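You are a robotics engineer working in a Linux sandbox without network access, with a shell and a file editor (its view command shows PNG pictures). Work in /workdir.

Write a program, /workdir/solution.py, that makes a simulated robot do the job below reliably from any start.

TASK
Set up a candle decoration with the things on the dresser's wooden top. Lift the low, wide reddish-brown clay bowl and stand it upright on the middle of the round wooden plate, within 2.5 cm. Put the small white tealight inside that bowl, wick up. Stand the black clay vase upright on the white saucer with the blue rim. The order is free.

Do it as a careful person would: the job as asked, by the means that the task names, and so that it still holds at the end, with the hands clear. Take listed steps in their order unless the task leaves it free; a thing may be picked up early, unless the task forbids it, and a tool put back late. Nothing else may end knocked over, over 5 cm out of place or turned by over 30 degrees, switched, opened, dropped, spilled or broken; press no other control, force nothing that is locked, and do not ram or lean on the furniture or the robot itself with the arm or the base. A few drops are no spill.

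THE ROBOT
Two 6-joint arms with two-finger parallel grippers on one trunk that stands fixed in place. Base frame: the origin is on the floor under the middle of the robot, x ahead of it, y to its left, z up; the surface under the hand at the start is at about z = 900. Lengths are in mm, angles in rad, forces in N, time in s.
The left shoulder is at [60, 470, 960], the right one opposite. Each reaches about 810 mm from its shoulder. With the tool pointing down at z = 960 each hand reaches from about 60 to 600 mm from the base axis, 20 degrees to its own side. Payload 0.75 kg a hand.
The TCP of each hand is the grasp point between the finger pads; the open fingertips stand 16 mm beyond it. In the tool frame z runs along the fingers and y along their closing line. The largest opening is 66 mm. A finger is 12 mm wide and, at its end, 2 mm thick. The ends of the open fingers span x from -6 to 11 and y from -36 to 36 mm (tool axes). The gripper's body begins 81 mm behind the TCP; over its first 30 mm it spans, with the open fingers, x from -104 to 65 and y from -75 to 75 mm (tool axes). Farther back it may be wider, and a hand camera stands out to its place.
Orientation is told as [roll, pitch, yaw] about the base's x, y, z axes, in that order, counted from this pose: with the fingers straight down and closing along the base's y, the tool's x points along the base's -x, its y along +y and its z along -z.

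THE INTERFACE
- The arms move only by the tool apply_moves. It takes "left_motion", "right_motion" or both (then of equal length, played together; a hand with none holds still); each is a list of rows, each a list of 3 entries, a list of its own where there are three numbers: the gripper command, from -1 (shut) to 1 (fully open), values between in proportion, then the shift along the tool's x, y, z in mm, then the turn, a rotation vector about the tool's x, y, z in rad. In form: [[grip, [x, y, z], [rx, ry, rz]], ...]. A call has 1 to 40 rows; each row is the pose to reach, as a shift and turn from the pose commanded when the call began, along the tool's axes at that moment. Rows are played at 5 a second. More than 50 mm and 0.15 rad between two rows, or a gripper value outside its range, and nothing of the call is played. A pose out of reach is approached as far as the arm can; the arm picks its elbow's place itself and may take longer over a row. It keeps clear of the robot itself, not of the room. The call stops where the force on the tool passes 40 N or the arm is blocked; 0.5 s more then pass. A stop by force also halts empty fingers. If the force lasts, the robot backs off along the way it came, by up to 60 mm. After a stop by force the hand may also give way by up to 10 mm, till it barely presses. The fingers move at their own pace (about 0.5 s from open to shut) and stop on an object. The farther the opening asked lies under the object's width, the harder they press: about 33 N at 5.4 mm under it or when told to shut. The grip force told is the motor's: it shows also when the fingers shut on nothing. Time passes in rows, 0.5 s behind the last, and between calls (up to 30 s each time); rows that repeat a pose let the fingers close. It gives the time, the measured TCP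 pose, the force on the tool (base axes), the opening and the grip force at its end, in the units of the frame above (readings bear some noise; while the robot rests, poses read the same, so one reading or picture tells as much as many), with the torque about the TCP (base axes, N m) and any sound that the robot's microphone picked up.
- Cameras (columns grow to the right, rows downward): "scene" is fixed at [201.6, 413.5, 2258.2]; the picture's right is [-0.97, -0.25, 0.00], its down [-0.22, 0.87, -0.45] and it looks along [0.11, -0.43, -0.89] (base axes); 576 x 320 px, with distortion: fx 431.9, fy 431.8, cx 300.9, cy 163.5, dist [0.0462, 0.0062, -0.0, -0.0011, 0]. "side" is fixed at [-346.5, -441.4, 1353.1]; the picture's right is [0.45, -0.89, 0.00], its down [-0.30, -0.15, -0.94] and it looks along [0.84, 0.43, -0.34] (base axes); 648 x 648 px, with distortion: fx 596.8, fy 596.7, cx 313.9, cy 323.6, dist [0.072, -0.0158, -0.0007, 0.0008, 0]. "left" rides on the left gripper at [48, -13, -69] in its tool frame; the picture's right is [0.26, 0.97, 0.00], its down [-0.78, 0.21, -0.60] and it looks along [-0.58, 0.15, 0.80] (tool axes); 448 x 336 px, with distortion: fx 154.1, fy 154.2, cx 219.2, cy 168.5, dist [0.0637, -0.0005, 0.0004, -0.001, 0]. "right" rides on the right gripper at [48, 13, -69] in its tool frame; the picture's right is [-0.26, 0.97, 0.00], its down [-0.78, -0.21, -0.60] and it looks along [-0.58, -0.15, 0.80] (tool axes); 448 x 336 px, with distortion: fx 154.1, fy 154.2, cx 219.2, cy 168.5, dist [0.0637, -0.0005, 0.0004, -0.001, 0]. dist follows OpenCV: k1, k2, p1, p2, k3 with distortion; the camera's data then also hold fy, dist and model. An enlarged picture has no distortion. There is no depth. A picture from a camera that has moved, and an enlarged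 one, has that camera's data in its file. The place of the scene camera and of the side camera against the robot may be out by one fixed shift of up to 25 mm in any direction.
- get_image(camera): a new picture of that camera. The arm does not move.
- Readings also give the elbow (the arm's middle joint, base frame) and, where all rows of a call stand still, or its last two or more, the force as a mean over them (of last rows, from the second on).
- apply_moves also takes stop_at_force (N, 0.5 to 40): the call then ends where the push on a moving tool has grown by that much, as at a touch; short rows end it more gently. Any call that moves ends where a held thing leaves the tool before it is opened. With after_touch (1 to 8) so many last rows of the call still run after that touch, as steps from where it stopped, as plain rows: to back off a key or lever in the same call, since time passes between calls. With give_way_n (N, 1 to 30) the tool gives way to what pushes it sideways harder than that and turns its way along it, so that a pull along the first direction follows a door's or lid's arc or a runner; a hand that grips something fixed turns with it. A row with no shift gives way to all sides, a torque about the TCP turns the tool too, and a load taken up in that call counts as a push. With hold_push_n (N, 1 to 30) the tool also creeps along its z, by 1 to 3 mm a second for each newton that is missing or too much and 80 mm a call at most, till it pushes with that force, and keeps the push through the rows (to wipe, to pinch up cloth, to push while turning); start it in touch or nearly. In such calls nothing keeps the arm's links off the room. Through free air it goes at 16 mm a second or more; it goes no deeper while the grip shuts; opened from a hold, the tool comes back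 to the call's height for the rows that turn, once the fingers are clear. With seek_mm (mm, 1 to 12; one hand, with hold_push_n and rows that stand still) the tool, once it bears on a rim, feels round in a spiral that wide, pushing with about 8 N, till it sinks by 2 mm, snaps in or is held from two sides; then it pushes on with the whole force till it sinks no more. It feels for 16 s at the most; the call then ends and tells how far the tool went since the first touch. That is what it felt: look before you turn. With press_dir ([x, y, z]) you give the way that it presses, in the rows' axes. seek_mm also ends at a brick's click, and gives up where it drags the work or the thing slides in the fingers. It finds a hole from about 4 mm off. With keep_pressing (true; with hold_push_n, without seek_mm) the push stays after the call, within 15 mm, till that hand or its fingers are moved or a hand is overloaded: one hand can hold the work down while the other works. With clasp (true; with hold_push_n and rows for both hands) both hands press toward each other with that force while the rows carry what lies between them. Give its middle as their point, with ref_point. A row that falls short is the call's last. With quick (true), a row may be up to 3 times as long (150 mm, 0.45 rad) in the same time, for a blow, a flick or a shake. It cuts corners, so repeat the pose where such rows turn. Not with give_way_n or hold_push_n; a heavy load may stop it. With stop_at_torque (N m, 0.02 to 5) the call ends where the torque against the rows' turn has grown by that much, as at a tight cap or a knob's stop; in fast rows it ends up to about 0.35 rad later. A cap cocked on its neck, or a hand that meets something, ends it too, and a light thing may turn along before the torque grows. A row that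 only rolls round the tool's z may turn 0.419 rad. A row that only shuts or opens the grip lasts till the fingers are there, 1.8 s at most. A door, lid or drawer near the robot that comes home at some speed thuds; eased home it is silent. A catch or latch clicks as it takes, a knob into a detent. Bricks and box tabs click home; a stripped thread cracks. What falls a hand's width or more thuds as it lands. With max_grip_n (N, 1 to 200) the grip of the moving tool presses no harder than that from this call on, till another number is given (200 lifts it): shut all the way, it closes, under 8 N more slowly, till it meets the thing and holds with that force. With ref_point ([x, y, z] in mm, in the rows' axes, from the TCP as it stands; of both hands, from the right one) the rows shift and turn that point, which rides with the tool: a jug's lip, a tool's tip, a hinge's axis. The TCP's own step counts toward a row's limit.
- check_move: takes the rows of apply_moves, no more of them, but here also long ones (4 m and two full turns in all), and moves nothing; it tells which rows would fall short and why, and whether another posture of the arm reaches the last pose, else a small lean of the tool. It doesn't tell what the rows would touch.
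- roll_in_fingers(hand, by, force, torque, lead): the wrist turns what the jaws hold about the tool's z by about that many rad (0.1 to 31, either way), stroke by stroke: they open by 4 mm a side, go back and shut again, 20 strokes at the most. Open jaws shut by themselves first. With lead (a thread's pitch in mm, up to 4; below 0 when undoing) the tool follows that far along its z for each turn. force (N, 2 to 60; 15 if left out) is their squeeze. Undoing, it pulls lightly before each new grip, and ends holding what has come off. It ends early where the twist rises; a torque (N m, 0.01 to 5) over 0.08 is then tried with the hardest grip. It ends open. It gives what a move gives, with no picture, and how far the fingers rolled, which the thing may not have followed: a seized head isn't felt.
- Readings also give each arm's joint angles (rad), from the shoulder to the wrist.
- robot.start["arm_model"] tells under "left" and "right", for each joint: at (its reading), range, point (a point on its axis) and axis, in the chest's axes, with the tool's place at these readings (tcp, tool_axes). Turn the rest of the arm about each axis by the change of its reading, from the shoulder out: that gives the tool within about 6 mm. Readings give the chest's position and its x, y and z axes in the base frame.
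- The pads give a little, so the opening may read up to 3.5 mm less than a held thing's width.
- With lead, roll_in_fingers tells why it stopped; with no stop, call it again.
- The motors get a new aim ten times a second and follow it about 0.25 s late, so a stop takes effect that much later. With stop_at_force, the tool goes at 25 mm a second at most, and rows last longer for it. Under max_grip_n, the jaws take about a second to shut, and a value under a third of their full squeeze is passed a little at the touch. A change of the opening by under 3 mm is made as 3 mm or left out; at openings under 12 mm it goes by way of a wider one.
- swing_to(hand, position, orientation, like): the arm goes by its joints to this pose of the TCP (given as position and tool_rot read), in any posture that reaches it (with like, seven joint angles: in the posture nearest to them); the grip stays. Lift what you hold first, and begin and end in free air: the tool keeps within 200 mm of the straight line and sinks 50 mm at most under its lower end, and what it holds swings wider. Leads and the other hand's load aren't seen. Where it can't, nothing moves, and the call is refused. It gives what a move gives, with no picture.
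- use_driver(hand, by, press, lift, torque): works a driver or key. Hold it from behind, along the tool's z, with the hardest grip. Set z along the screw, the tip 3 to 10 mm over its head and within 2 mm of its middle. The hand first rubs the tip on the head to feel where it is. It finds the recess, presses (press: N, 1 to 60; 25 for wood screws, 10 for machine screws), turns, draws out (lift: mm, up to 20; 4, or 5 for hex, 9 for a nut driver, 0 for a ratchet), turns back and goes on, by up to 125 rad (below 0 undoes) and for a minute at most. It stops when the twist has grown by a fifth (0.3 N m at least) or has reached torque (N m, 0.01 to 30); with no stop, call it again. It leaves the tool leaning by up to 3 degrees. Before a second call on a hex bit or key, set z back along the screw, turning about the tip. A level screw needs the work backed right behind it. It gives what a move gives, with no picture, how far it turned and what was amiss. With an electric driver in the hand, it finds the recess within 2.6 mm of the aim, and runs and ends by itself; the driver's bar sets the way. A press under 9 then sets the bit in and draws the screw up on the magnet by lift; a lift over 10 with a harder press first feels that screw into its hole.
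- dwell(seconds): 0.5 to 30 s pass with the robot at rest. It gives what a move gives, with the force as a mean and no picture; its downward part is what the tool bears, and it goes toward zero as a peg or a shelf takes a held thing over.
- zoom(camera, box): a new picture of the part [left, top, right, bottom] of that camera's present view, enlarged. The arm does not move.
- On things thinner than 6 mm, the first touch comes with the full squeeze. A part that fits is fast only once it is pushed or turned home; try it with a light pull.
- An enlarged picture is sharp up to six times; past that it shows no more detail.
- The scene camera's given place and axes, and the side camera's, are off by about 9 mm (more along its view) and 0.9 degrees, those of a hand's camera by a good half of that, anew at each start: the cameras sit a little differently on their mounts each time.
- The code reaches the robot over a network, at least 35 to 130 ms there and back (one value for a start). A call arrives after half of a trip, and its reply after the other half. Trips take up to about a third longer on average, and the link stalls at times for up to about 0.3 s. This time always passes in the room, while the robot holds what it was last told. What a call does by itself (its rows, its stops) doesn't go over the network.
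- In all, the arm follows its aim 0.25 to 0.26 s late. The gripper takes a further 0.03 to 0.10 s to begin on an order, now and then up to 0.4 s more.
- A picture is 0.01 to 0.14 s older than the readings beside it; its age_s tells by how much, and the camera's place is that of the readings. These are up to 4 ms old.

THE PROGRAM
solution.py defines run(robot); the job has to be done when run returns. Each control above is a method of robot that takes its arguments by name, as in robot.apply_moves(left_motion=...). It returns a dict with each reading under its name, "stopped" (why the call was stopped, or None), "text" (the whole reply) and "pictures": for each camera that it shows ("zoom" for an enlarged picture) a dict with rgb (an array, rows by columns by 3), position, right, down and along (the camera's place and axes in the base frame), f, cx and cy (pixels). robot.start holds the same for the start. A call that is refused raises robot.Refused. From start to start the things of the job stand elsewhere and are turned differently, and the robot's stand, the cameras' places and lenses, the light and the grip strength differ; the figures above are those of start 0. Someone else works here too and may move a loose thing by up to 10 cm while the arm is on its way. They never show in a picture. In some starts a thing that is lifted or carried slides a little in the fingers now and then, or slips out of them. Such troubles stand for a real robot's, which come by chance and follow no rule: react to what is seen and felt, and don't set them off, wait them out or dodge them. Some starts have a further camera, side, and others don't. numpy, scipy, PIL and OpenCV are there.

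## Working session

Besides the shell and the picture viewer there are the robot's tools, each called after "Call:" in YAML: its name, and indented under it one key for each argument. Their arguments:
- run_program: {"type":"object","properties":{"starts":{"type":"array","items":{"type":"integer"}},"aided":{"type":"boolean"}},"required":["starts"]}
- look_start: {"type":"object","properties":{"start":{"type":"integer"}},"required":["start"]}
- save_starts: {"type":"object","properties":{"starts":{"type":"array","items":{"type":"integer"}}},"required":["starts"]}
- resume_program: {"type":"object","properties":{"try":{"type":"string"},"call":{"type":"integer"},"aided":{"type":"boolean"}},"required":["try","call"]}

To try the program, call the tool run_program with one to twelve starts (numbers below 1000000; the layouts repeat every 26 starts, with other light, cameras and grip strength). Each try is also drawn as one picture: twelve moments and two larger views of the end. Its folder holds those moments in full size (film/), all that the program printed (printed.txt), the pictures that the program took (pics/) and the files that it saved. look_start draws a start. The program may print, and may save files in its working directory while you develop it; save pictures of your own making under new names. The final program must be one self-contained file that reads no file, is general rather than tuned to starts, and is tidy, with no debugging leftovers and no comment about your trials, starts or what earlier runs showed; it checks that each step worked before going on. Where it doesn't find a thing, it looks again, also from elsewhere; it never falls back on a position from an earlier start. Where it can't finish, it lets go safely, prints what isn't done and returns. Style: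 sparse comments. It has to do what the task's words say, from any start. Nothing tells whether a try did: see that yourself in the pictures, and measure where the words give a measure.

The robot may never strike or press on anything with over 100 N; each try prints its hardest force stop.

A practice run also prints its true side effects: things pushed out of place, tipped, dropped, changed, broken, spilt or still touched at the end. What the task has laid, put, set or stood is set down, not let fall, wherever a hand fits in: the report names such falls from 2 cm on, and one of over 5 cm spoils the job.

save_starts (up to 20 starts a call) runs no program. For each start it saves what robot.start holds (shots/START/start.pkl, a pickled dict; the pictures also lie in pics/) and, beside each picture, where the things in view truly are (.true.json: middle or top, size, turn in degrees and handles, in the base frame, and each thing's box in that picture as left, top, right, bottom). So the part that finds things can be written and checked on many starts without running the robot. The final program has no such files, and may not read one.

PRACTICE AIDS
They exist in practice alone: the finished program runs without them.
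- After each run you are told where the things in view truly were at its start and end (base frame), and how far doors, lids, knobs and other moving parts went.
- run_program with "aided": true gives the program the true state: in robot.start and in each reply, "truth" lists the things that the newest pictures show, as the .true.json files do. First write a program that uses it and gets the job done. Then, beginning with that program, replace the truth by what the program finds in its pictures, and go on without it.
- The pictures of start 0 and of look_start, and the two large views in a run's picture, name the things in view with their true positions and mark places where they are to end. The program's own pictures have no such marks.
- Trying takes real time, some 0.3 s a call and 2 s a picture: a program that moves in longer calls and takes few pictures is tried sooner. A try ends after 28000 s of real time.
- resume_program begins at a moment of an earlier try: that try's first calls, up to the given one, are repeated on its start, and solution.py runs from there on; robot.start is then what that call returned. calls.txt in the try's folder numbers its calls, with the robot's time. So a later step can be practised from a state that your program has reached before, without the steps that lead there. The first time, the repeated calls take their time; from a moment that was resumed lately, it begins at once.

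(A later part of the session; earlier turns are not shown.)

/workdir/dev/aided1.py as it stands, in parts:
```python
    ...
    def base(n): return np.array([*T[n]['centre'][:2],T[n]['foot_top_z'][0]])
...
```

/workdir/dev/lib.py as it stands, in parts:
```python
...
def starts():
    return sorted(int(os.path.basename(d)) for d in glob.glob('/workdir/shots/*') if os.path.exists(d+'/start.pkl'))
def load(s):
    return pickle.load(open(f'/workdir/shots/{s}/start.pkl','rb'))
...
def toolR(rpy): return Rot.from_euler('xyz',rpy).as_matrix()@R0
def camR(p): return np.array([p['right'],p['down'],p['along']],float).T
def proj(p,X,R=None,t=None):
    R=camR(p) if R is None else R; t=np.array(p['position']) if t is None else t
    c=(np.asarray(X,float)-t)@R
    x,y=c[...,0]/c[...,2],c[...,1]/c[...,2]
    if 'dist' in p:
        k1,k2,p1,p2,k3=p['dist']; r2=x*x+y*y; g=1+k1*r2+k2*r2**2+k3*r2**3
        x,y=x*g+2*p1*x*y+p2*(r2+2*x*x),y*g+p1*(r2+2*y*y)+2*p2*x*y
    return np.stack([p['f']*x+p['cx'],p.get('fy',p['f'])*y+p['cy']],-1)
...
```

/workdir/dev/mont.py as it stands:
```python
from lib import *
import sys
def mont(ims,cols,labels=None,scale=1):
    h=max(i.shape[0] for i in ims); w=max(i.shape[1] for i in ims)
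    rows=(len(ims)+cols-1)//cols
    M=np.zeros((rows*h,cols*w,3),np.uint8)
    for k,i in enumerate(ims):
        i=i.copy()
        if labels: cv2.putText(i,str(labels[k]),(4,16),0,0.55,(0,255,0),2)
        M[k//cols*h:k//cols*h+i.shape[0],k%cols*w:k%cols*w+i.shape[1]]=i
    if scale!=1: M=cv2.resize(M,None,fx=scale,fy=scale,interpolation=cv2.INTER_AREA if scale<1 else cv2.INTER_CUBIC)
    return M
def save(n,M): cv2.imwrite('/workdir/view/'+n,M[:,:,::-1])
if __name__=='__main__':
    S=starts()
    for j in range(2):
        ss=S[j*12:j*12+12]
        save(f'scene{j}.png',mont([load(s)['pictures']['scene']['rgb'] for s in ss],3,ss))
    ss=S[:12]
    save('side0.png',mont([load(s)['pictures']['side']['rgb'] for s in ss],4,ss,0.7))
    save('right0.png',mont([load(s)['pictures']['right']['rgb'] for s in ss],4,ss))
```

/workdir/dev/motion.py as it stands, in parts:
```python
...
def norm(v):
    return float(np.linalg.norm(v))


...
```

Call:
run_program:
  starts: [17,24]
  aided: true

```text
start 17: the program ran to its end; ended at 41 s after 34 calls; force stops 0; side effects: none; picture: runs/006_start17/film.png
truly, at the start (base frame, mm): clay bowl middle [541.0, 196.0, 934.0], turned -72.0 degrees; wooden plate middle [630.0, -38.0, 908.0], turned 85.0 degrees; tealight middle [378.0, 92.0, 908.0], turned -68.0 degrees; clay bowl top [541.0, 196.0, 905.0], turned -72.0 degrees; black clay vase middle [539.0, -424.0, 993.0], turned 103.0 degrees; saucer middle [377.0, -167.0, 908.0], turned 5.0 degrees; radio volume knob middle [554.0, 568.0, 956.0], turned to 0.0 degrees (shut 0.0, open 270.0); radio middle [612.0, 612.0, 996.0], turned -98.0 degrees; radio tuning knob middle [547.0, 522.0, 956.0], turned to 0.0 degrees (shut 0.0, open 270.0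); coin middle [420.0, -336.0, 901.0], turned -90.0 degrees; wine tumbler middle [608.0, 617.0, 1359.0], turned -110.0 degrees; wine tumbler middle [606.0, 810.0, 1359.0], turned -70.0 degrees; coin middle [440.0, -371.0, 901.0], turned -90.0 degrees; coin middle [420.0, -406.0, 901.0], turned -90.0 degrees; wine tumbler middle [606.0, 524.0, 1359.0], turned -72.0 degrees; felt polishing block middle [500.0, 384.0, 917.0], turned -90.0 degrees
truly, at the end (base frame, mm): clay bowl middle [541.0, 196.0, 934.0], turned -72.0 degrees; wooden plate middle [630.0, -38.0, 908.0], turned 85.0 degrees; tealight middle [378.0, 92.0, 908.0], turned -68.0 degrees; clay bowl top [541.0, 196.0, 905.0], turned -72.0 degrees; black clay vase middle [539.0, -424.0, 993.0], turned 103.0 degrees; saucer middle [377.0, -167.0, 908.0], turned 5.0 degrees; radio volume knob middle [554.0, 568.0, 956.0], turned to 0.0 degrees (shut 0.0, open 270.0); radio middle [612.0, 612.0, 996.0], turned -98.0 degrees; radio tuning knob middle [547.0, 522.0, 956.0], turned to 0.0 degrees (shut 0.0, open 270.0); coin middle [420.0, -336.0, 901.0], turned -90.0 degrees; coin middle [440.0, -371.0, 901.0], turned -90.0 degrees; dresser top drawer middle [497.0, -10.0, 747.0], slid to 0.0 (shut 0.0, open 310.0); soup spoon middle [476.0, -73.0, 727.0], turned -90.0 degrees; coin middle [420.0, -406.0, 901.0], turned -90.0 degrees; wine tumbler middle [608.0, 617.0, 1359.0], turned -110.0 degrees; soup spoon middle [475.0, -137.0, 727.0], turned -89.0 degrees
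truly, parts that move: radio volume knob turns from 0 (shut) to 270 (open) degrees: 0 at the start, 0 to 0 on the way, 0 at the end; radio tuning knob turns from 0 (shut) to 270 (open) degrees: 0 at the start, 0 to 0 on the way, 0 at the end; dresser top drawer slides from 0 (shut) to 310 (open) mm: 0 at the start, 0 to 0 on the way, 0 at the end
-33   9   5 -13  -3] err [ -1 -19   6   4  -5  -4]
520,977 t18.0 miss [ 0.4  0.3 11.7] F [-0.  1. -5.] move [ -1 -19  -5   4   5  -4] lag [  0 -30 -22   1   5  -2] err [  0 -16 -12   0   8  -4]
523,977 t18.8 miss [0.3 0.1 4.5] F [-10. -16.  -8.] move [  0  -1 -37   0  19  -4] lag [ -1 -15 -23  -2   7  -3] err [  0  -1 -13   0  11  -4]
520,977 t19.6 miss [0.2 0.5 9.2] F [11. 18.  4.] move [  0 -16  13   0   0  -4] lag [  0 -29  -1  -1   0  -2] err [  0 -15  -4   1   0  -3]
520,977 t20.4 miss [-1.2 -1.3  5.4] F [ -6. -12.  -8.] move [  0 -15  -4   1   0  -3] lag [ -1 -29 -15   1   0  -2] err [  0 -15   7   3   0  -4]
dwell [-1.4 -1.6  4.6] [-4.3 -8.9 -7. ]
dwell [-1.5 -1.8  4.1] [-3.9 -6.6 -6.1]
rest [-2.1 -2.   4.2] [ -9.1 -16.9  -6.3]
dwell [-2.3 -2.2  4.1] [ -8.  -13.9  -3.4]
540,977 t28.1 miss [-0.3  1.7 -2.3] F [-14. -26.  -8.] move [   0   90 -174    5   82   -3] lag [  0  -5 -15   6   1  -1] err [ 0  4  0  5 -6 -2]
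550,977 t28.9 miss [-1.4 -0.2  0. ] F [-17. -28. -10.] move [   0   72 -123    5   50   -2] lag [  0 -18   9   6 -14  -1] err [  0 -13  24   5 -15  -2]
558,977 t29.6 miss [0.  0.6 0.2] F [-16. -29.  -9.] move [   0   57 -107    5   46   -2] lag [  0   2 -29   1  11  -1] err [  1  20 -38   0  25  -2]
563,977 t30.6 miss [-0.3  0.7  0. ] F [-14. -25.  -8.] move [   1   84 -162    0   85   -2] lag [  0  15 -55   0  26   0] err [  0  13 -25   2  14  -1]
540,977 t31.6 miss [-1.  -1.7 17.8] F [17. 30.  6.] move [   0 -189  354    2 -163   -1] lag [ -1 -51   7   3  -7  -3] err [ -1 -37   8   2   1  -4]
   t55 t35.0 miss [ 3.   3.9 -7.9] F [6. 9. 7.] move [   -1 -1507  1656     2 -1137    -4] lag [  0 -17   3  -5  -8   8] err [ 0 34 -4 -6 -2  7]
   t55 t36.0 miss [-0.3  0.2 -0.9] F [3. 9. 6.] move [  0 -40 111  -6 -43   7] lag [  6 -16   4 -19  -9  26] err [  6   1   1 -14  -1  29]
[1.044, -0.831, 0.0, 2.522, 0.005, 0.489, -0.021]
   t55 t38.4 miss [ -5.1  -8.2 -11.8] F [ -6. -12.  -4.] move [   6  644 -437  -14 -204   29] lag [  0   1 -14  12  -9  -9] err [ -1 -14  40  17   0  -6]
[1.049, -0.175, 0.0, 2.046, -0.016, 0.284, 0.003]
   t55 t39.1 miss [ 0.2 -1.   7.6] F [ 6. 13.  1.] move [ -1 -14  40  17   0  -6] lag [ -4 -31   3   2   5   0] err [ -2 -15  -1   7  -3  -9]
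   t55 t40.1 miss [ 0.2 -1.   5.2] F [ 6. 13.  2.] move [ -2 -11   6   7 -14  -9] lag [ -2 -27   3  -7 -10   8] err [  0 -11  -1  -9   0  -1]
   t55 t40.9 miss [ 1.7 -1.2  6.3] F [ 4.  5. -4.] move [ -8 -11   0  -9   0  -1] lag [ -6 -27  -7   7   4  -4] err [ -4 -11  -1  -5  -4  -3]

start 24: the program ran to its end; ended at 40 s after 34 calls; force stops 0; side effects: none; picture: runs/006_start24/film.png
truly, at the start (base frame, mm): clay bowl middle [484.0, 164.0, 934.0], turned -112.0 degrees; wooden plate middle [560.0, -50.0, 908.0], turned -90.0 degrees; tealight middle [397.0, -25.0, 908.0], turned -133.0 degrees; clay bowl top [484.0, 164.0, 905.0], turned -112.0 degrees; black clay vase middle [550.0, -310.0, 993.0], turned -90.0 degrees; saucer middle [340.0, -162.0, 908.0], turned 56.0 degrees; coin middle [420.0, -350.0, 901.0], turned -90.0 degrees; coin middle [440.0, -385.0, 901.0], turned -90.0 degrees; radio volume knob middle [554.0, 554.0, 956.0], turned to 0.0 degrees (shut 0.0, open 270.0); spare mate gourd middle [548.0, -118.0, 1363.0], turned -90.0 degrees; radio tuning knob middle [547.0, 508.0, 956.0], turned to 0.0 degrees (shut 0.0, open 270.0); coin middle [420.0, -420.0, 901.0], turned -90.0 degrees; radio middle [612.0, 598.0, 996.0], turned -98.0 degrees; coffee cup middle [552.0, -390.0, 1345.0], turned -90.0 degrees; spare mate gourd middle [545.0, -17.0, 1363.0], turned -89.0 degrees; coin middle [440.0, -455.0, 901.0], turned -90.0 degrees
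truly, at the end (base frame, mm): clay bowl middle [484.0, 164.0, 934.0], turned -112.0 degrees; wooden plate middle [560.0, -50.0, 908.0], turned -90.0 degrees; tealight middle [397.0, -25.0, 908.0], turned -133.0 degrees; clay bowl top [484.0, 164.0, 905.0], turned -112.0 degrees; black clay vase middle [550.0, -310.0, 993.0], turned -90.0 degrees; saucer middle [340.0, -162.0, 908.0], turned 56.0 degrees; coin middle [420.0, -350.0, 901.0], turned -90.0 degrees; radio volume knob middle [554.0, 554.0, 956.0], turned to 0.0 degrees (shut 0.0, open 270.0); dresser top drawer middle [447.0, -60.0, 747.0], slid to 0.0 (shut 0.0, open 310.0); radio tuning knob middle [547.0, 508.0, 956.0], turned to 0.0 degrees (shut 0.0, open 270.0); soup spoon middle [428.0, -60.0, 727.0], turned -91.0 degrees; soup spoon middle [426.0, -123.0, 727.0], turned -90.0 degrees; soup spoon middle [425.0, -187.0, 727.0], turned -89.0 degrees; fork middle [430.0, -14.0, 727.0], turned -89.0 degrees; radio middle [612.0, 598.0, 996.0], turned -98.0 degrees; coin middle [440.0, -385.0, 901.0], turned -90.0 degrees
truly, parts that move: radio volume knob turns from 0 (shut) to 270 (open) degrees: 0 at the start, 0 to 0 on the way, 0 at the end; radio tuning knob turns from 0 (shut) to 270 (open) degrees: 0 at the start, 0 to 0 on the way, 0 at the end; dresser top drawer slides from 0 (shut) to 310 (open) mm: 0 at the start, 0 to 0 on the way, 0 at the end
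.3 -0.4  5.8] F [ 8. 16.  4.] move [  0  -9  14   0 -12   2] lag [  0 -28  -5   0   1   1] err [ 0 -9 -4  0  6  2]
520,977 t17.4 miss [0.  0.  1.8] F [-6. -9. -6.] move [  0  -9 -14   0  16   2] lag [  0 -28 -14   0   3   1] err [ 0 -8  9  0 -9  2]
523,977 t18.2 miss [-0.3 -0.4  3. ] F [-12. -21.  -7.] move [  0   6 -17   0   2   2] lag [  0  -5 -13   0   5   1] err [ 0 -6  0  0  2  2]
520,977 t18.9 miss [-0.6 -0.8  8. ] F [ 9. 18.  5.] move [  0 -20  26   0  -9   2] lag [  0 -44  11   0 -11   1] err [  0 -25  16   0 -12   2]
520,977 t19.7 miss [ 0.7  1.5 13. ] F [10. 18.  3.] move [  0 -25  16   0 -12   2] lag [  0 -43   8   0  -5   1] err [  0 -23  -3   0  -7   2]
dwell [ 1.   2.  13.5] [ 9.6 17.9  3. ]
dwell [ 1.3  2.1 13.5] [ 8.9 15.6  1.9]
rest [ 1.8  2.5 12.8] [ -6.2 -10.7  -2.2]
dwell [ 1.7  2.4 13. ] [-5.4 -9.2 -0.6]
540,977 t27.2 miss [0.3 1.1 0.1] F [-14. -22.  -6.] move [  -1   85 -194    0   72    1] lag [  1  -1 -22   0   5   2] err [ 1  5 -8  0  2  2]
550,977 t27.9 miss [-0.3 -0.3  0.1] F [-15. -24.  -8.] move [   1   72 -132    0   58    2] lag [ 0 -8 -8  0 -4  1] err [ 0 -8 14  0 -9  2]
558,977 t28.7 miss [-0.1  0.2  0.5] F [-15. -25.  -9.] move [   0   63 -118    0   53    2] lag [  1   8 -41   0  19   1] err [  0  17 -33   0  24   2]
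563,977 t29.6 miss [0.1 0.8 3.2] F [-10. -18.  -5.] move [   0   81 -158    0   84    2] lag [  1 -14  -9   0  -4  -1] err [  1 -22  32   0 -24   0]
540,977 t30.6 miss [-0.3 -0.8 15.8] F [14. 26.  6.] move [   1 -224  412    0 -202    0] lag [  1 -53  16  -2  -9   0] err [  0 -33   8  -2  -4   2]
   t55 t33.9 miss [ 2.4  6.  -3.7] F [ 3. 10.  6.] move [    0 -1504  1656    -2 -1142     2] lag [ -1 -16  -1   2  -6  -2] err [ -2  37 -17  14   3  -2]
   t55 t34.9 miss [-0.1 -0.2 -0.8] F [6. 8. 6.] move [ -2 -37  98  14 -38  -2] lag [ -2 -15   0  13  -5 -14] err [  0   1   1   1   2 -11]
[1.045, -0.831, 0.0, 2.524, 0.003, 0.485, 0.005]
   t55 t37.2 miss [ 0.4  2.7 -4.3] F [ -5. -10.  -2.] move [   0  643 -437    1 -202  -11] lag [  3   1 -14   4  -6  -1] err [ 3 15 -5 -3 -1  2]
[1.044, -0.204, 0.0, 2.091, 0.009, 0.286, -0.009]
   t55 t38.0 miss [-0.1 -0.  -0.1] F [ -6. -11.  -3.] move [ 3 15 -5 -3 -1  2] lag [  4   1 -15  -9  -4   9] err [  2   0   0 -11   1  12]
   t55 t38.9 miss [-0.1  0.2  0.5] F [ 0. -0.  6.] move [  2   4   7 -11  -9  12] lag [ 2  1 -2  6 -4 -4] err [ 0  0 -2  4  2 -1]
   t55 t39.7 miss [ 0.8 -0.6  0.5] F [-5. -5. -5.] move [-8 -1 -1  4  2 -1] lag [-4 -8 -9  7 -2 -6] err [-2 -1 -1 -5  2 -5]
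```

```bash
cd /workdir; for d in runs/00[67]*; do echo $d; cut -c1-200 $d/printed.txt | grep -v '^left\|^chest'; done
```

```text
runs/006_start17
305.83945134661747 299.9615642044827 199.71013995288274 [  60.  -469.9  960.2]
    in t3.6 miss [ 1.6 -2.6  2.3] F [ 8. 13. 10.] move [   -1  -378   501     1  -133 -1039] lag [ -2 -14   6   1  -2  -5] err [ -2  -2  -6 -11  10  -1]
time: 4.4
right_position: [209.9, -208.9, 1126.9]
right_tool_rot: [0.011, 0.002, 1.045]
right_contact_force: [4.5, 6.5, 7.8]
right_ft_torque: [-0.04, 0.12, 0.06]
right_finger_gap: 65.9
right_finger_force: 0.0
right_joint angles: [1.044, -0.171, 0.0, 1.538, 0.01, 1.777, 0.0]
right_elbow: [64.1, -463.0, 1265.9]
[-1.  -2.   3.4]
400,1050 t6.4 miss [-1.4  1.1  6.8] F [ -7. -14.  -6.] move [   5  308 -106  -11 -204    1] lag [  3   0 -18  -5  -3  -2] err [  1 -12  -6   7   0  -1]
400,1020 t7.3 miss [0.1 1.  4.8] F [4. 6. 6.] move [  1  -8  88   7 -99  -1] lag [ 1 -8  1  1 -3  0] err [ 1 -8 -5  0 -1  5]
400,1000 t8.2 miss [-0.3  0.  -2.7] F [3. 3. 6.] move [  1   1  50   0 -65   5] lag [  3  -8  10   0 -14   5] err [  0   0  10   2 -11   1]
400,996 t9.0 miss [ 0.2 -0.6  2.2] F [1. 3. 8.] move [  0   2  20   2 -24   1] lag [-1 -2  5  1 -5  2] err [-1 -1 -6  0  9 -3]
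400,992 t9.8 miss [0.4 0.3 1. ] F [2. 3. 8.] move [-1  1  5  0 -4 -3] lag [-2 -4  4 -2 -7 -2] err [ 0 -2 -1  0 -1 -2]
400,995 t10.6 miss [-0.1  0.6 -0.3] F [-4. -9. -8.] move [ 0 -4 -9  0  8 -2] lag [  0 -17 -13   1   3  -3] err [-1 -3  5  3 -9 -3]
403,995 t11.3 miss [-0.5  0.2 -0.4] F [ -7. -14.  -4.] move [-1  7 -8  3 -5 -3] lag [  0  -2 -12   4  -7  -3] err [ 0  0  1  3 -1 -3]
400,995 t12.1 miss [-0.5 -0.3  5. ] F [ 6. 12.  4.] move [  0 -10  15   3  -5  -3] lag [  0 -26   3   4  -5  -3] err [ -1 -12  -1   3   2  -3]
520,1000 t14.1 miss [-0.7  2.2  2.3] F [-14. -24.  -9.] move [  -1  448 -733    3  274   -3] lag [  3   0 -23   4   5   1] err [  2   2 -11   3   2   1]
520,1000 t14.9 miss [-0.6 -0.7  1. ] F [-15. -25.  -9.] move [  2   2 -11   3   2   1] lag [  2  -9 -10   5  -4  -3] err [ -1 -10  13   4  -9  -5]
520,980 t15.7 miss [-0.4  0.1  7.3] F [ 9. 17.  5.] move [ -1 -16  90   4 -80  -5] lag [ -3 -31   8   5 -11  -3] err [ -1 -17   6   4  -6  -4]
520,977 t16.5 miss [-0.3  0.3 10. ] F [10. 18.  6.] move [ -1 -18  16   4 -17  -4] lag [ -1 -30   3   5  -8  -3] err [ -1 -16  -5   4   3  -4]
520,974 t17.2 miss [-0.5 -0.1  8. ] F [10. 17.  7.] move [ -1 -17   5   4  -7  -4] lag [ -1 -33   9   5 -13  -3] err [ -1 -19   6   4  -5  -4]
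520,977 t18.0 miss [ 0.4  0.3 11.7] F [-0.  1. -5.] move [ -1 -19  -5   4   5  -4] lag [  0 -30 -22   1   5  -2] err [  0 -16 -12   0   8  -4]
523,977 t18.8 miss [0.3 0.1 4.5] F [-10. -16.  -8.] move [  0  -1 -37   0  19  -4] lag [ -1 -15 -23  -2   7  -3] err [  0  -1 -13   0  11  -4]
520,977 t19.6 miss [0.2 0.5 9.2] F [11. 18.  4.] move [  0 -16  13   0   0  -4] lag [  0 -29  -1  -1   0  -2] err [  0 -15  -4   1   0  -3]
520,977 t20.4 miss [-1.2 -1.3  5.4] F [ -6. -12.  -8.] move [  0 -15  -4   1   0  -3] lag [ -1 -29 -15   1   0  -2] err [  0 -15   7   3   0  -4]
dwell [-1.4 -1.6  4.6] [-4.3 -8.9 -7. ]
dwell [-1.5 -1.8  4.1] [-3.9 -6.6 -6.1]
rest [-2.1 -2.   4.2] [ -9.1 -16.9  -6.3]
dwell [-2.3 -2.2  4.1] [ -8.  -13.9  -3.4]
540,977 t28.1 miss [-0.3  1.7 -2.3] F [-14. -26.  -8.] move [   0   90 -174    5   82   -3] lag [  0  -5 -15   6   1  -1] err [ 0  4  0  5 -6 -2]
550,977 t28.9 miss [-1.4 -0.2  0. ] F [-17. -28. -10.] move [   0   72 -123    5   50   -2] lag [  0 -18   9   6 -14  -1] err [  0 -13  24   5 -15  -2]
558,977 t29.6 miss [0.  0.6 0.2] F [-16. -29.  -9.] move [   0   57 -107    5   46   -2] lag [  0   2 -29   1  11  -1] err [  1  20 -38   0  25  -2]
563,977 t30.6 miss [-0.3  0.7  0. ] F [-14. -25.  -8.] move [   1   84 -162    0   85   -2] lag [  0  15 -55   0  26   0] err [  0  13 -25   2  14  -1]
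540,977 t31.6 miss [-1.  -1.7 17.8] F [17. 30.  6.] move [   0 -189  354    2 -163   -1] lag [ -1 -51   7   3  -7  -3] err [ -1 -37   8   2   1  -4]
   t55 t35.0 miss [ 3.   3.9 -7.9] F [6. 9. 7.] move [   -1 -1507  1656     2 -1137    -4] lag [  0 -17   3  -5  -8   8] err [ 0 34 -4 -6 -2  7]
   t55 t36.0 miss [-0.3  0.2 -0.9] F [3. 9. 6.] move [  0 -40 111  -6 -43   7] lag [  6 -16   4 -19  -9  26] err [  6   1   1 -14  -1  29]
[1.044, -0.831, 0.0, 2.522, 0.005, 0.489, -0.021]
   t55 t38.4 miss [ -5.1  -8.2 -11.8] F [ -6. -12.  -4.] move [   6  644 -437  -14 -204   29] lag [  0   1 -14  12  -9  -9] err [ -1 -14  40  17   0  -6]
[1.049, -0.175, 0.0, 2.046, -0.016, 0.284, 0.003]
   t55 t39.1 miss [ 0.2 -1.   7.6] F [ 6. 13.  1.] move [ -1 -14  40  17   0  -6] lag [ -4 -31   3   2   5   0] err [ -2 -15  -1   7  -3  -9]
   t55 t40.1 miss [ 0.2 -1.   5.2] F [ 6. 13.  2.] move [ -2 -11   6   7 -14  -9] lag [ -2 -27   3  -7 -10   8] err [  0 -11  -1  -9   0  -1]
   t55 t40.9 miss [ 1.7 -1.2  6.3] F [ 4.  5. -4.] move [ -8 -11   0  -9   0  -1] lag [ -6 -27  -7   7   4  -4] err [ -4 -11  -1  -5  -4  -3]
runs/006_start24
305.867062626887 300.02429901592967 199.80845827942318 [  60.  -470.   959.9]
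    in t3.1 miss [-1.2 -1.4  3. ] F [ 9. 11.  9.] move [   0 -237  308    1  -80 -863] lag [  0 -19   9   0  -7  -3] err [ 0 -7 -3  0  5  1]
time: 3.9
right_position: [256.1, -241.0, 1124.8]
right_tool_rot: [0.0, 0.007, 0.866]
right_contact_force: [6.0, 6.8, 8.2]
right_ft_torque: [-0.23, 0.36, 0.02]
right_finger_gap: 66.0
right_finger_force: 0.1
right_joint angles: [0.864, -0.168, 0.0, 1.541, 0.0, 1.775, -0.003]
right_elbow: [65.7, -463.0, 1265.9]
[-1.9 -2.1  5.2]
400,1050 t6.0 miss [-0.9 -1.3  6.1] F [ -7. -12.  -3.] move [ 185  304 -109    0 -202    3] lag [  2   0 -16   0  -1  -1] err [  0 -12  -4   0   6  -5]
400,1020 t7.0 miss [1.  1.8 4.9] F [1. 4. 5.] move [  0  -8  90   0 -92  -5] lag [ 0 -8  3  0 -6 -3] err [ 0 -8 -6  0 -5  0]
400,1000 t7.7 miss [-0.1 -0.3  0.6] F [0. 0. 6.] move [  0   1  49   0 -69   0] lag [ 0 -2  3  0 -4 -2] err [ 0 -1  0  0  2  0]
400,996 t8.5 miss [ 0.2 -0.   0.7] F [2. 4. 5.] move [  0   1  10   0 -11   0] lag [  0 -10   0   0  -2  -2] err [ 0  0 -2  0  2 -1]
400,992 t9.2 miss [ 0.3 -0.   0.4] F [1. 1. 6.] move [  0   2   8   0 -10  -1] lag [ 0 -3  3  0 -7 -3] err [-1 -3  3  0 -5 -1]
400,995 t9.9 miss [0.2 0.3 1. ] F [-3. -4. -6.] move [-1 -5 -5  0  5 -1] lag [  0 -26 -10   0   2  -2] err [  0  -7   6   0 -10   0]
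403,995 t10.7 miss [0.4 0.3 0.7] F [ -7. -12.  -3.] move [ 0  3 -8  0 -6  0] lag [  0  -2 -14   0  -4  -3] err [ 0  1 -4  0  3 -1]
400,995 t11.4 miss [0.5 0.2 4.8] F [ 7. 12.  4.] move [ 0 -9  9  0 -1 -1] lag [ -1 -27  -2   0   2  -3] err [-1 -8 -5  0  3 -1]
520,1000 t13.4 miss [-0.6  0.6  0.4] F [-12. -21.  -7.] move [  -1  452 -738    0  276   -1] lag [  2   1 -23   0  10  -2] err [ 2  5 -9  0  8  0]
520,1000 t14.1 miss [-0.7 -0.4 -0.1] F [-12. -22.  -8.] move [ 2  5 -9  0  8  0] lag [  3   1 -22   0  12   1] err [1 0 1 0 2 3]
520,980 t14.9 miss [-0.2  0.1  5.4] F [10. 16.  6.] move [  1  -7  79   0 -69   3] lag [  1 -28  -5   0  -3   1] err [ 0 -9 -2  0  1  2]
520,977 t15.9 miss [-0.1 -0.5  3.5] F [ 8. 16.  6.] move [ 0 -9  8  0 -9  2] lag [  0 -28  -1   0  -4   1] err [ 0 -9  3  0 -2  2]
520,974 t16.6 miss [-0.3 -0.4  5.8] F [ 8. 16.  4.] move [  0  -9  14   0 -12   2] lag [  0 -28  -5   0   1   1] err [ 0 -9 -4  0  6  2]
520,977 t17.4 miss [0.  0.  1.8] F [-6. -9. -6.] move [  0  -9 -14   0  16   2] lag [  0 -28 -14   0   3   1] err [ 0 -8  9  0 -9  2]
523,977 t18.2 miss [-0.3 -0.4  3. ] F [-12. -21.  -7.] move [  0   6 -17   0   2   2] lag [  0  -5 -13   0   5   1] err [ 0 -6  0  0  2  2]
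520,977 t18.9 miss [-0.6 -0.8  8. ] F [ 9. 18.  5.] move [  0 -20  26   0  -9   2] lag [  0 -44  11   0 -11   1] err [  0 -25  16   0 -12   2]
520,977 t19.7 miss [ 0.7  1.5 13. ] F [10. 18.  3.] move [  0 -25  16   0 -12   2] lag [  0 -43   8   0  -5   1] err [  0 -23  -3   0  -7   2]
dwell [ 1.   2.  13.5] [ 9.6 17.9  3. ]
dwell [ 1.3  2.1 13.5] [ 8.9 15.6  1.9]
rest [ 1.8  2.5 12.8] [ -6.2 -10.7  -2.2]
dwell [ 1.7  2.4 13. ] [-5.4 -9.2 -0.6]
540,977 t27.2 miss [0.3 1.1 0.1] F [-14. -22.  -6.] move [  -1   85 -194    0   72    1] lag [  1  -1 -22   0   5   2] err [ 1  5 -8  0  2  2]
550,977 t27.9 miss [-0.3 -0.3  0.1] F [-15. -24.  -8.] move [   1   72 -132    0   58    2] lag [ 0 -8 -8  0 -4  1] err [ 0 -8 14  0 -9  2]
558,977 t28.7 miss [-0.1  0.2  0.5] F [-15. -25.  -9.] move [   0   63 -118    0   53    2] lag [  1   8 -41   0  19   1] err [  0  17 -33   0  24   2]
563,977 t29.6 miss [0.1 0.8 3.2] F [-10. -18.  -5.] move [   0   81 -158    0   84    2] lag [  1 -14  -9   0  -4  -1] err [  1 -22  32   0 -24   0]
540,977 t30.6 miss [-0.3 -0.8 15.8] F [14. 26.  6.] move [   1 -224  412    0 -202    0] lag [  1 -53  16  -2  -9   0] err [  0 -33   8  -2  -4   2]
   t55 t33.9 miss [ 2.4  6.  -3.7] F [ 3. 10.  6.] move [    0 -1504  1656    -2 -1142     2] lag [ -1 -16  -1   2  -6  -2] err [ -2  37 -17  14   3  -2]
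   t55 t34.9 miss [-0.1 -0.2 -0.8] F [6. 8. 6.] move [ -2 -37  98  14 -38  -2] lag [ -2 -15   0  13  -5 -14] err [  0   1   1   1   2 -11]
[1.045, -0.831, 0.0, 2.524, 0.003, 0.485, 0.005]
   t55 t37.2 miss [ 0.4  2.7 -4.3] F [ -5. -10.  -2.] move [   0  643 -437    1 -202  -11] lag [  3   1 -14   4  -6  -1] err [ 3 15 -5 -3 -1  2]
[1.044, -0.204, 0.0, 2.091, 0.009, 0.286, -0.009]
   t55 t38.0 miss [-0.1 -0.  -0.1] F [ -6. -11.  -3.] move [ 3 15 -5 -3 -1  2] lag [  4   1 -15  -9  -4   9] err [  2   0   0 -11   1  12]
   t55 t38.9 miss [-0.1  0.2  0.5] F [ 0. -0.  6.] move [  2   4   7 -11  -9  12] lag [ 2  1 -2  6 -4 -4] err [ 0  0 -2  4  2 -1]
   t55 t39.7 miss [ 0.8 -0.6  0.5] F [-5. -5. -5.] move [-8 -1 -1  4  2 -1] lag [-4 -8 -9  7 -2 -6] err [-2 -1 -1 -5  2 -5]
```

```bash
cd /workdir/dev
cat > vl.py <<'E'
from mont import *
import sys,pickle
log=pickle.load(open(sys.argv[1],'rb')); cols=int(sys.argv[2]); sc=float(sys.argv[3])
sel=[(i,l) for i,l in enumerate(log) if eval(sys.argv[4])] if len(sys.argv)>4 else list(enumerate(log))
save('a.png',mont([l['pic']['rgb'] for i,l in sel],cols,['%d %s'%(i,l['tag']) for i,l in sel],sc))
E
python3 vl.py ../runs/005_start4/log.pkl 4 0.9 "l['cam'] in ('left','right') and l['tag'] not in ('teaheld','in','b90','b40','b0','bheld')"
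```

```text
(no output)
```

View /workdir/view/a.png

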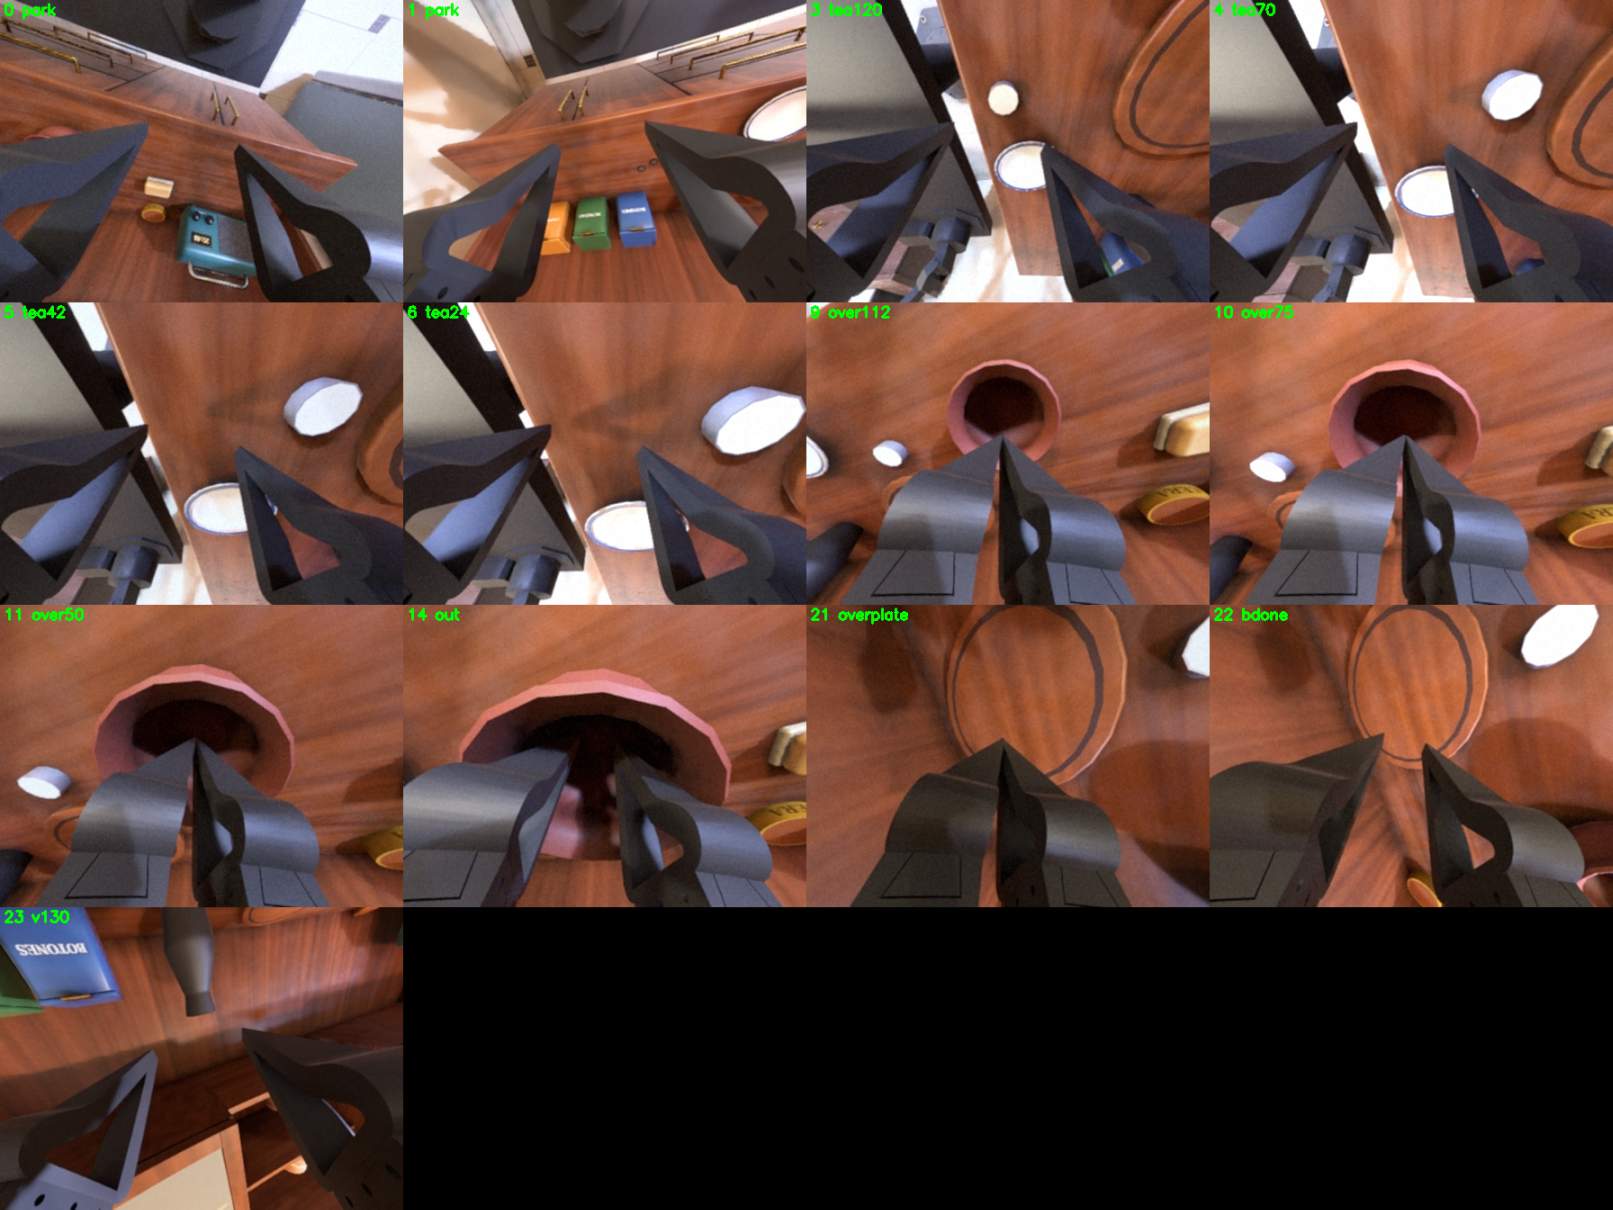

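```bash
cd /workdir/dev
cat > fing.py <<'E'
from lib import *
from mont import *
from scipy.optimize import least_squares
from scipy.ndimage import map_coordinates, gaussian_filter
np.set_printoptions(precision=2,suppress=True,linewidth=200)
# per finger: tip xa,xb ; base(z=-30) xc,xd ; shared: tip inner, tip outer, base inner, base outer
def verts(m,sg):
    xa,xb,xc,xd=m[0:4] if sg>0 else m[4:8]; ti,to,bi,bo=m[8:12]
    return np.array([[x,sg*(33+y),z] for z,xs,ys in ((16,(xa,xb),(ti,to)),(-30,(xc,xd),(bi,bo))) for x in xs for y in ys],float)
def outline(p,R,t,m):
    out=[]
    for sg in (-1,1):
        V=verts(m,sg); u=proj(p,V,R,t); h=cv2.convexHull(u.astype(np.float32),returnPoints=False)[:,0]
        for i,j in zip(h,np.roll(h,-1)):
            if i>=4 and j>=4: continue
            n=max(2,int(np.linalg.norm(u[i]-u[j])/4))
            for w in (np.arange(n)+.5)/n:
                if (V[i]*(1-w)+V[j]*w)[2]>-22: out.append((sg,i,j,w))
    return np.array(out)
def pts(m,o):
    V={-1:verts(m,-1),1:verts(m,1)}; VV=np.stack([V[-1],V[1]]); k=(o[:,0]>0).astype(int)
    A,B=VV[k,o[:,1].astype(int)],VV[k,o[:,2].astype(int)]
    return A+(B-A)*o[:,3:4],(B-A)/np.linalg.norm(B-A,axis=1)[:,None]
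data=[]
for s in starts():
    d=load(s)
    for h in ('left','right'):
        p=d['pictures'][h]; Rt=toolR(d[h+'_tool_rot'])
        l=np.log(gaussian_filter(p['rgb'].astype(float),(.7,.7,0))+12)
        data.append(dict(s=s,h=h,p=p,R=Rt.T@camR(p),t=Rt.T@(p['position']-np.array(d[h+'_position'])),F=l[...,0]-l[...,2],x=np.zeros(6)))
m=np.array([-6,6,-21,21,-6,6,-21,21,0,2.5,5.5,21.]); m0=m.copy()
def pose(D,x): return Rot.from_rotvec(x[3:]*.001).as_matrix()@D['R'],D['t']+x[:3]
def normals(D,x,X,T):
    R,t=pose(D,x); u=proj(D['p'],X,R,t); e=proj(D['p'],X+T,R,t)-u; n=np.stack([e[:,1],-e[:,0]],1); return u,n/np.linalg.norm(n,axis=1)[:,None]
def samp(F,q): return map_coordinates(F,[q[...,1],q[...,0]],order=1,mode='nearest')
for D in data:
    o=outline(D['p'],D['R'],D['t'],m); X,T=pts(m,o); u,n=normals(D,D['x'],X,T)
    g=np.stack(np.meshgrid(*[np.arange(-12,12.1,1.5)]*3),-1).reshape(-1,3)
    U=proj(D['p'],X[None]-g[:,None],D['R'],D['t'])
    sc=np.clip(samp(D['F'],U+3*n)-samp(D['F'],U-3*n),-.4,.4).mean(1)-(g**2).sum(1)*1e-4
    D['x'][:3]=g[sc.argmax()]
for rg in (6,4,3,2,2,2):
    for D in data:
        o=outline(D['p'],*pose(D,D['x']),m); X,T=pts(m,o); u,n=normals(D,D['x'],X,T)
        s=np.arange(-rg-1,rg+1.1,.25); f=samp(D['F'],u[:,None]+n[:,None]*s[None,:,None]); g=f[:,8:]-f[:,:-8]; j=g.argmax(1); ok=g.max(1)>.15
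        D['o'],D['m'],D['n']=o[ok],(u+n*s[j+4][:,None])[ok],n[ok]
    def r1(D,x,m): return ((proj(D['p'],pts(m,D['o'])[0],*pose(D,x))-D['m'])*D['n']).sum(1)
    prior=np.array([3,3,3,6,6,6.])
    for it in range(3):
        H=np.diag(1/np.array([5]*8+[.3,1,5,5.])**2); b=-H@(m-m0); keep=[]
        for D in data:
            r=r1(D,D['x'],m); w=1/(1+(r/.7)**2)/1.0
            Jx=np.stack([(r1(D,D['x']+.01*e,m)-r)/.01 for e in np.eye(6)],1); Jm=np.stack([(r1(D,D['x'],m+.01*e)-r)/.01 for e in np.eye(12)],1)
            A=Jx.T@(w[:,None]*Jx)+np.diag(1/prior**2); Bm=Jx.T@(w[:,None]*Jm); bx=-Jx.T@(w*r)-D['x']/prior**2; Ai=np.linalg.inv(A)
            H+=Jm.T@(w[:,None]*Jm)-Bm.T@Ai@Bm; b+=-Jm.T@(w*r)-Bm.T@Ai@bx; keep.append((Ai,Bm,bx))
        dm=np.linalg.solve(H,b); m=m+dm
        for D,(Ai,Bm,bx) in zip(data,keep): D['x']+=Ai@(bx-Bm@dm)
    print(rg,m,np.median(np.concatenate([abs(r1(D,D['x'],m)) for D in data])))
for h in ('left','right'):
    X=np.array([D['x'] for D in data if D['h']==h]); print(h,X.mean(0),X.std(0),abs(X).max(0))
ims=[]
for D in data[:12]:
    im=cv2.resize(D['p']['rgb'],None,fx=2,fy=2,interpolation=cv2.INTER_CUBIC); o=outline(D['p'],*pose(D,D['x']),m)
    for a in proj(D['p'],pts(m,o)[0],*pose(D,D['x'])): cv2.circle(im,(int(2*a[0]+1),int(2*a[1]+1)),1,(0,255,0),-1)
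    ims.append(im[180:560,150:780])
save('a.png',mont(ims[:9],3,scale=.8))
E
time python3 fing.py
```

```text
6 [ -2.01   7.96 -19.47  16.96  -2.36   8.16 -19.57  17.32   0.44   2.64   5.06  23.15] 0.31039291330159124
4 [ -1.09   8.19 -18.77  17.41  -1.6    8.23 -18.97  17.74   0.23   2.33   4.95  21.62] 0.2661451902175864
3 [ -0.99   8.26 -18.48  17.46  -1.53   8.28 -18.65  17.81   0.22   2.14   4.87  21.37] 0.2613620708953426
2 [ -1.01   8.28 -18.26  17.48  -1.51   8.3  -18.42  17.82   0.21   2.05   4.78  21.31] 0.25467655093401365
2 [ -1.03   8.3  -18.16  17.47  -1.52   8.31 -18.33  17.83   0.22   2.02   4.74  21.31] 0.25475480329414507
2 [ -1.05   8.3  -18.11  17.48  -1.52   8.32 -18.26  17.82   0.22   2.     4.71  21.31] 0.25466802319220755
left [-0.08 -0.51  1.18  1.14  0.45 -1.93] [3.61 2.86 4.77 3.28 3.63 4.7 ] [ 9.09  7.6  10.79  8.64  8.99 18.21]
right [-0.04 -0.5   0.08 -1.31 -0.23  2.55] [4.95 3.65 4.38 3.43 2.81 4.42] [12.04  7.63  9.94  8.1   7.36 12.35]
real	0m7.105s
user	0m6.675s
sys	0m0.539s
```

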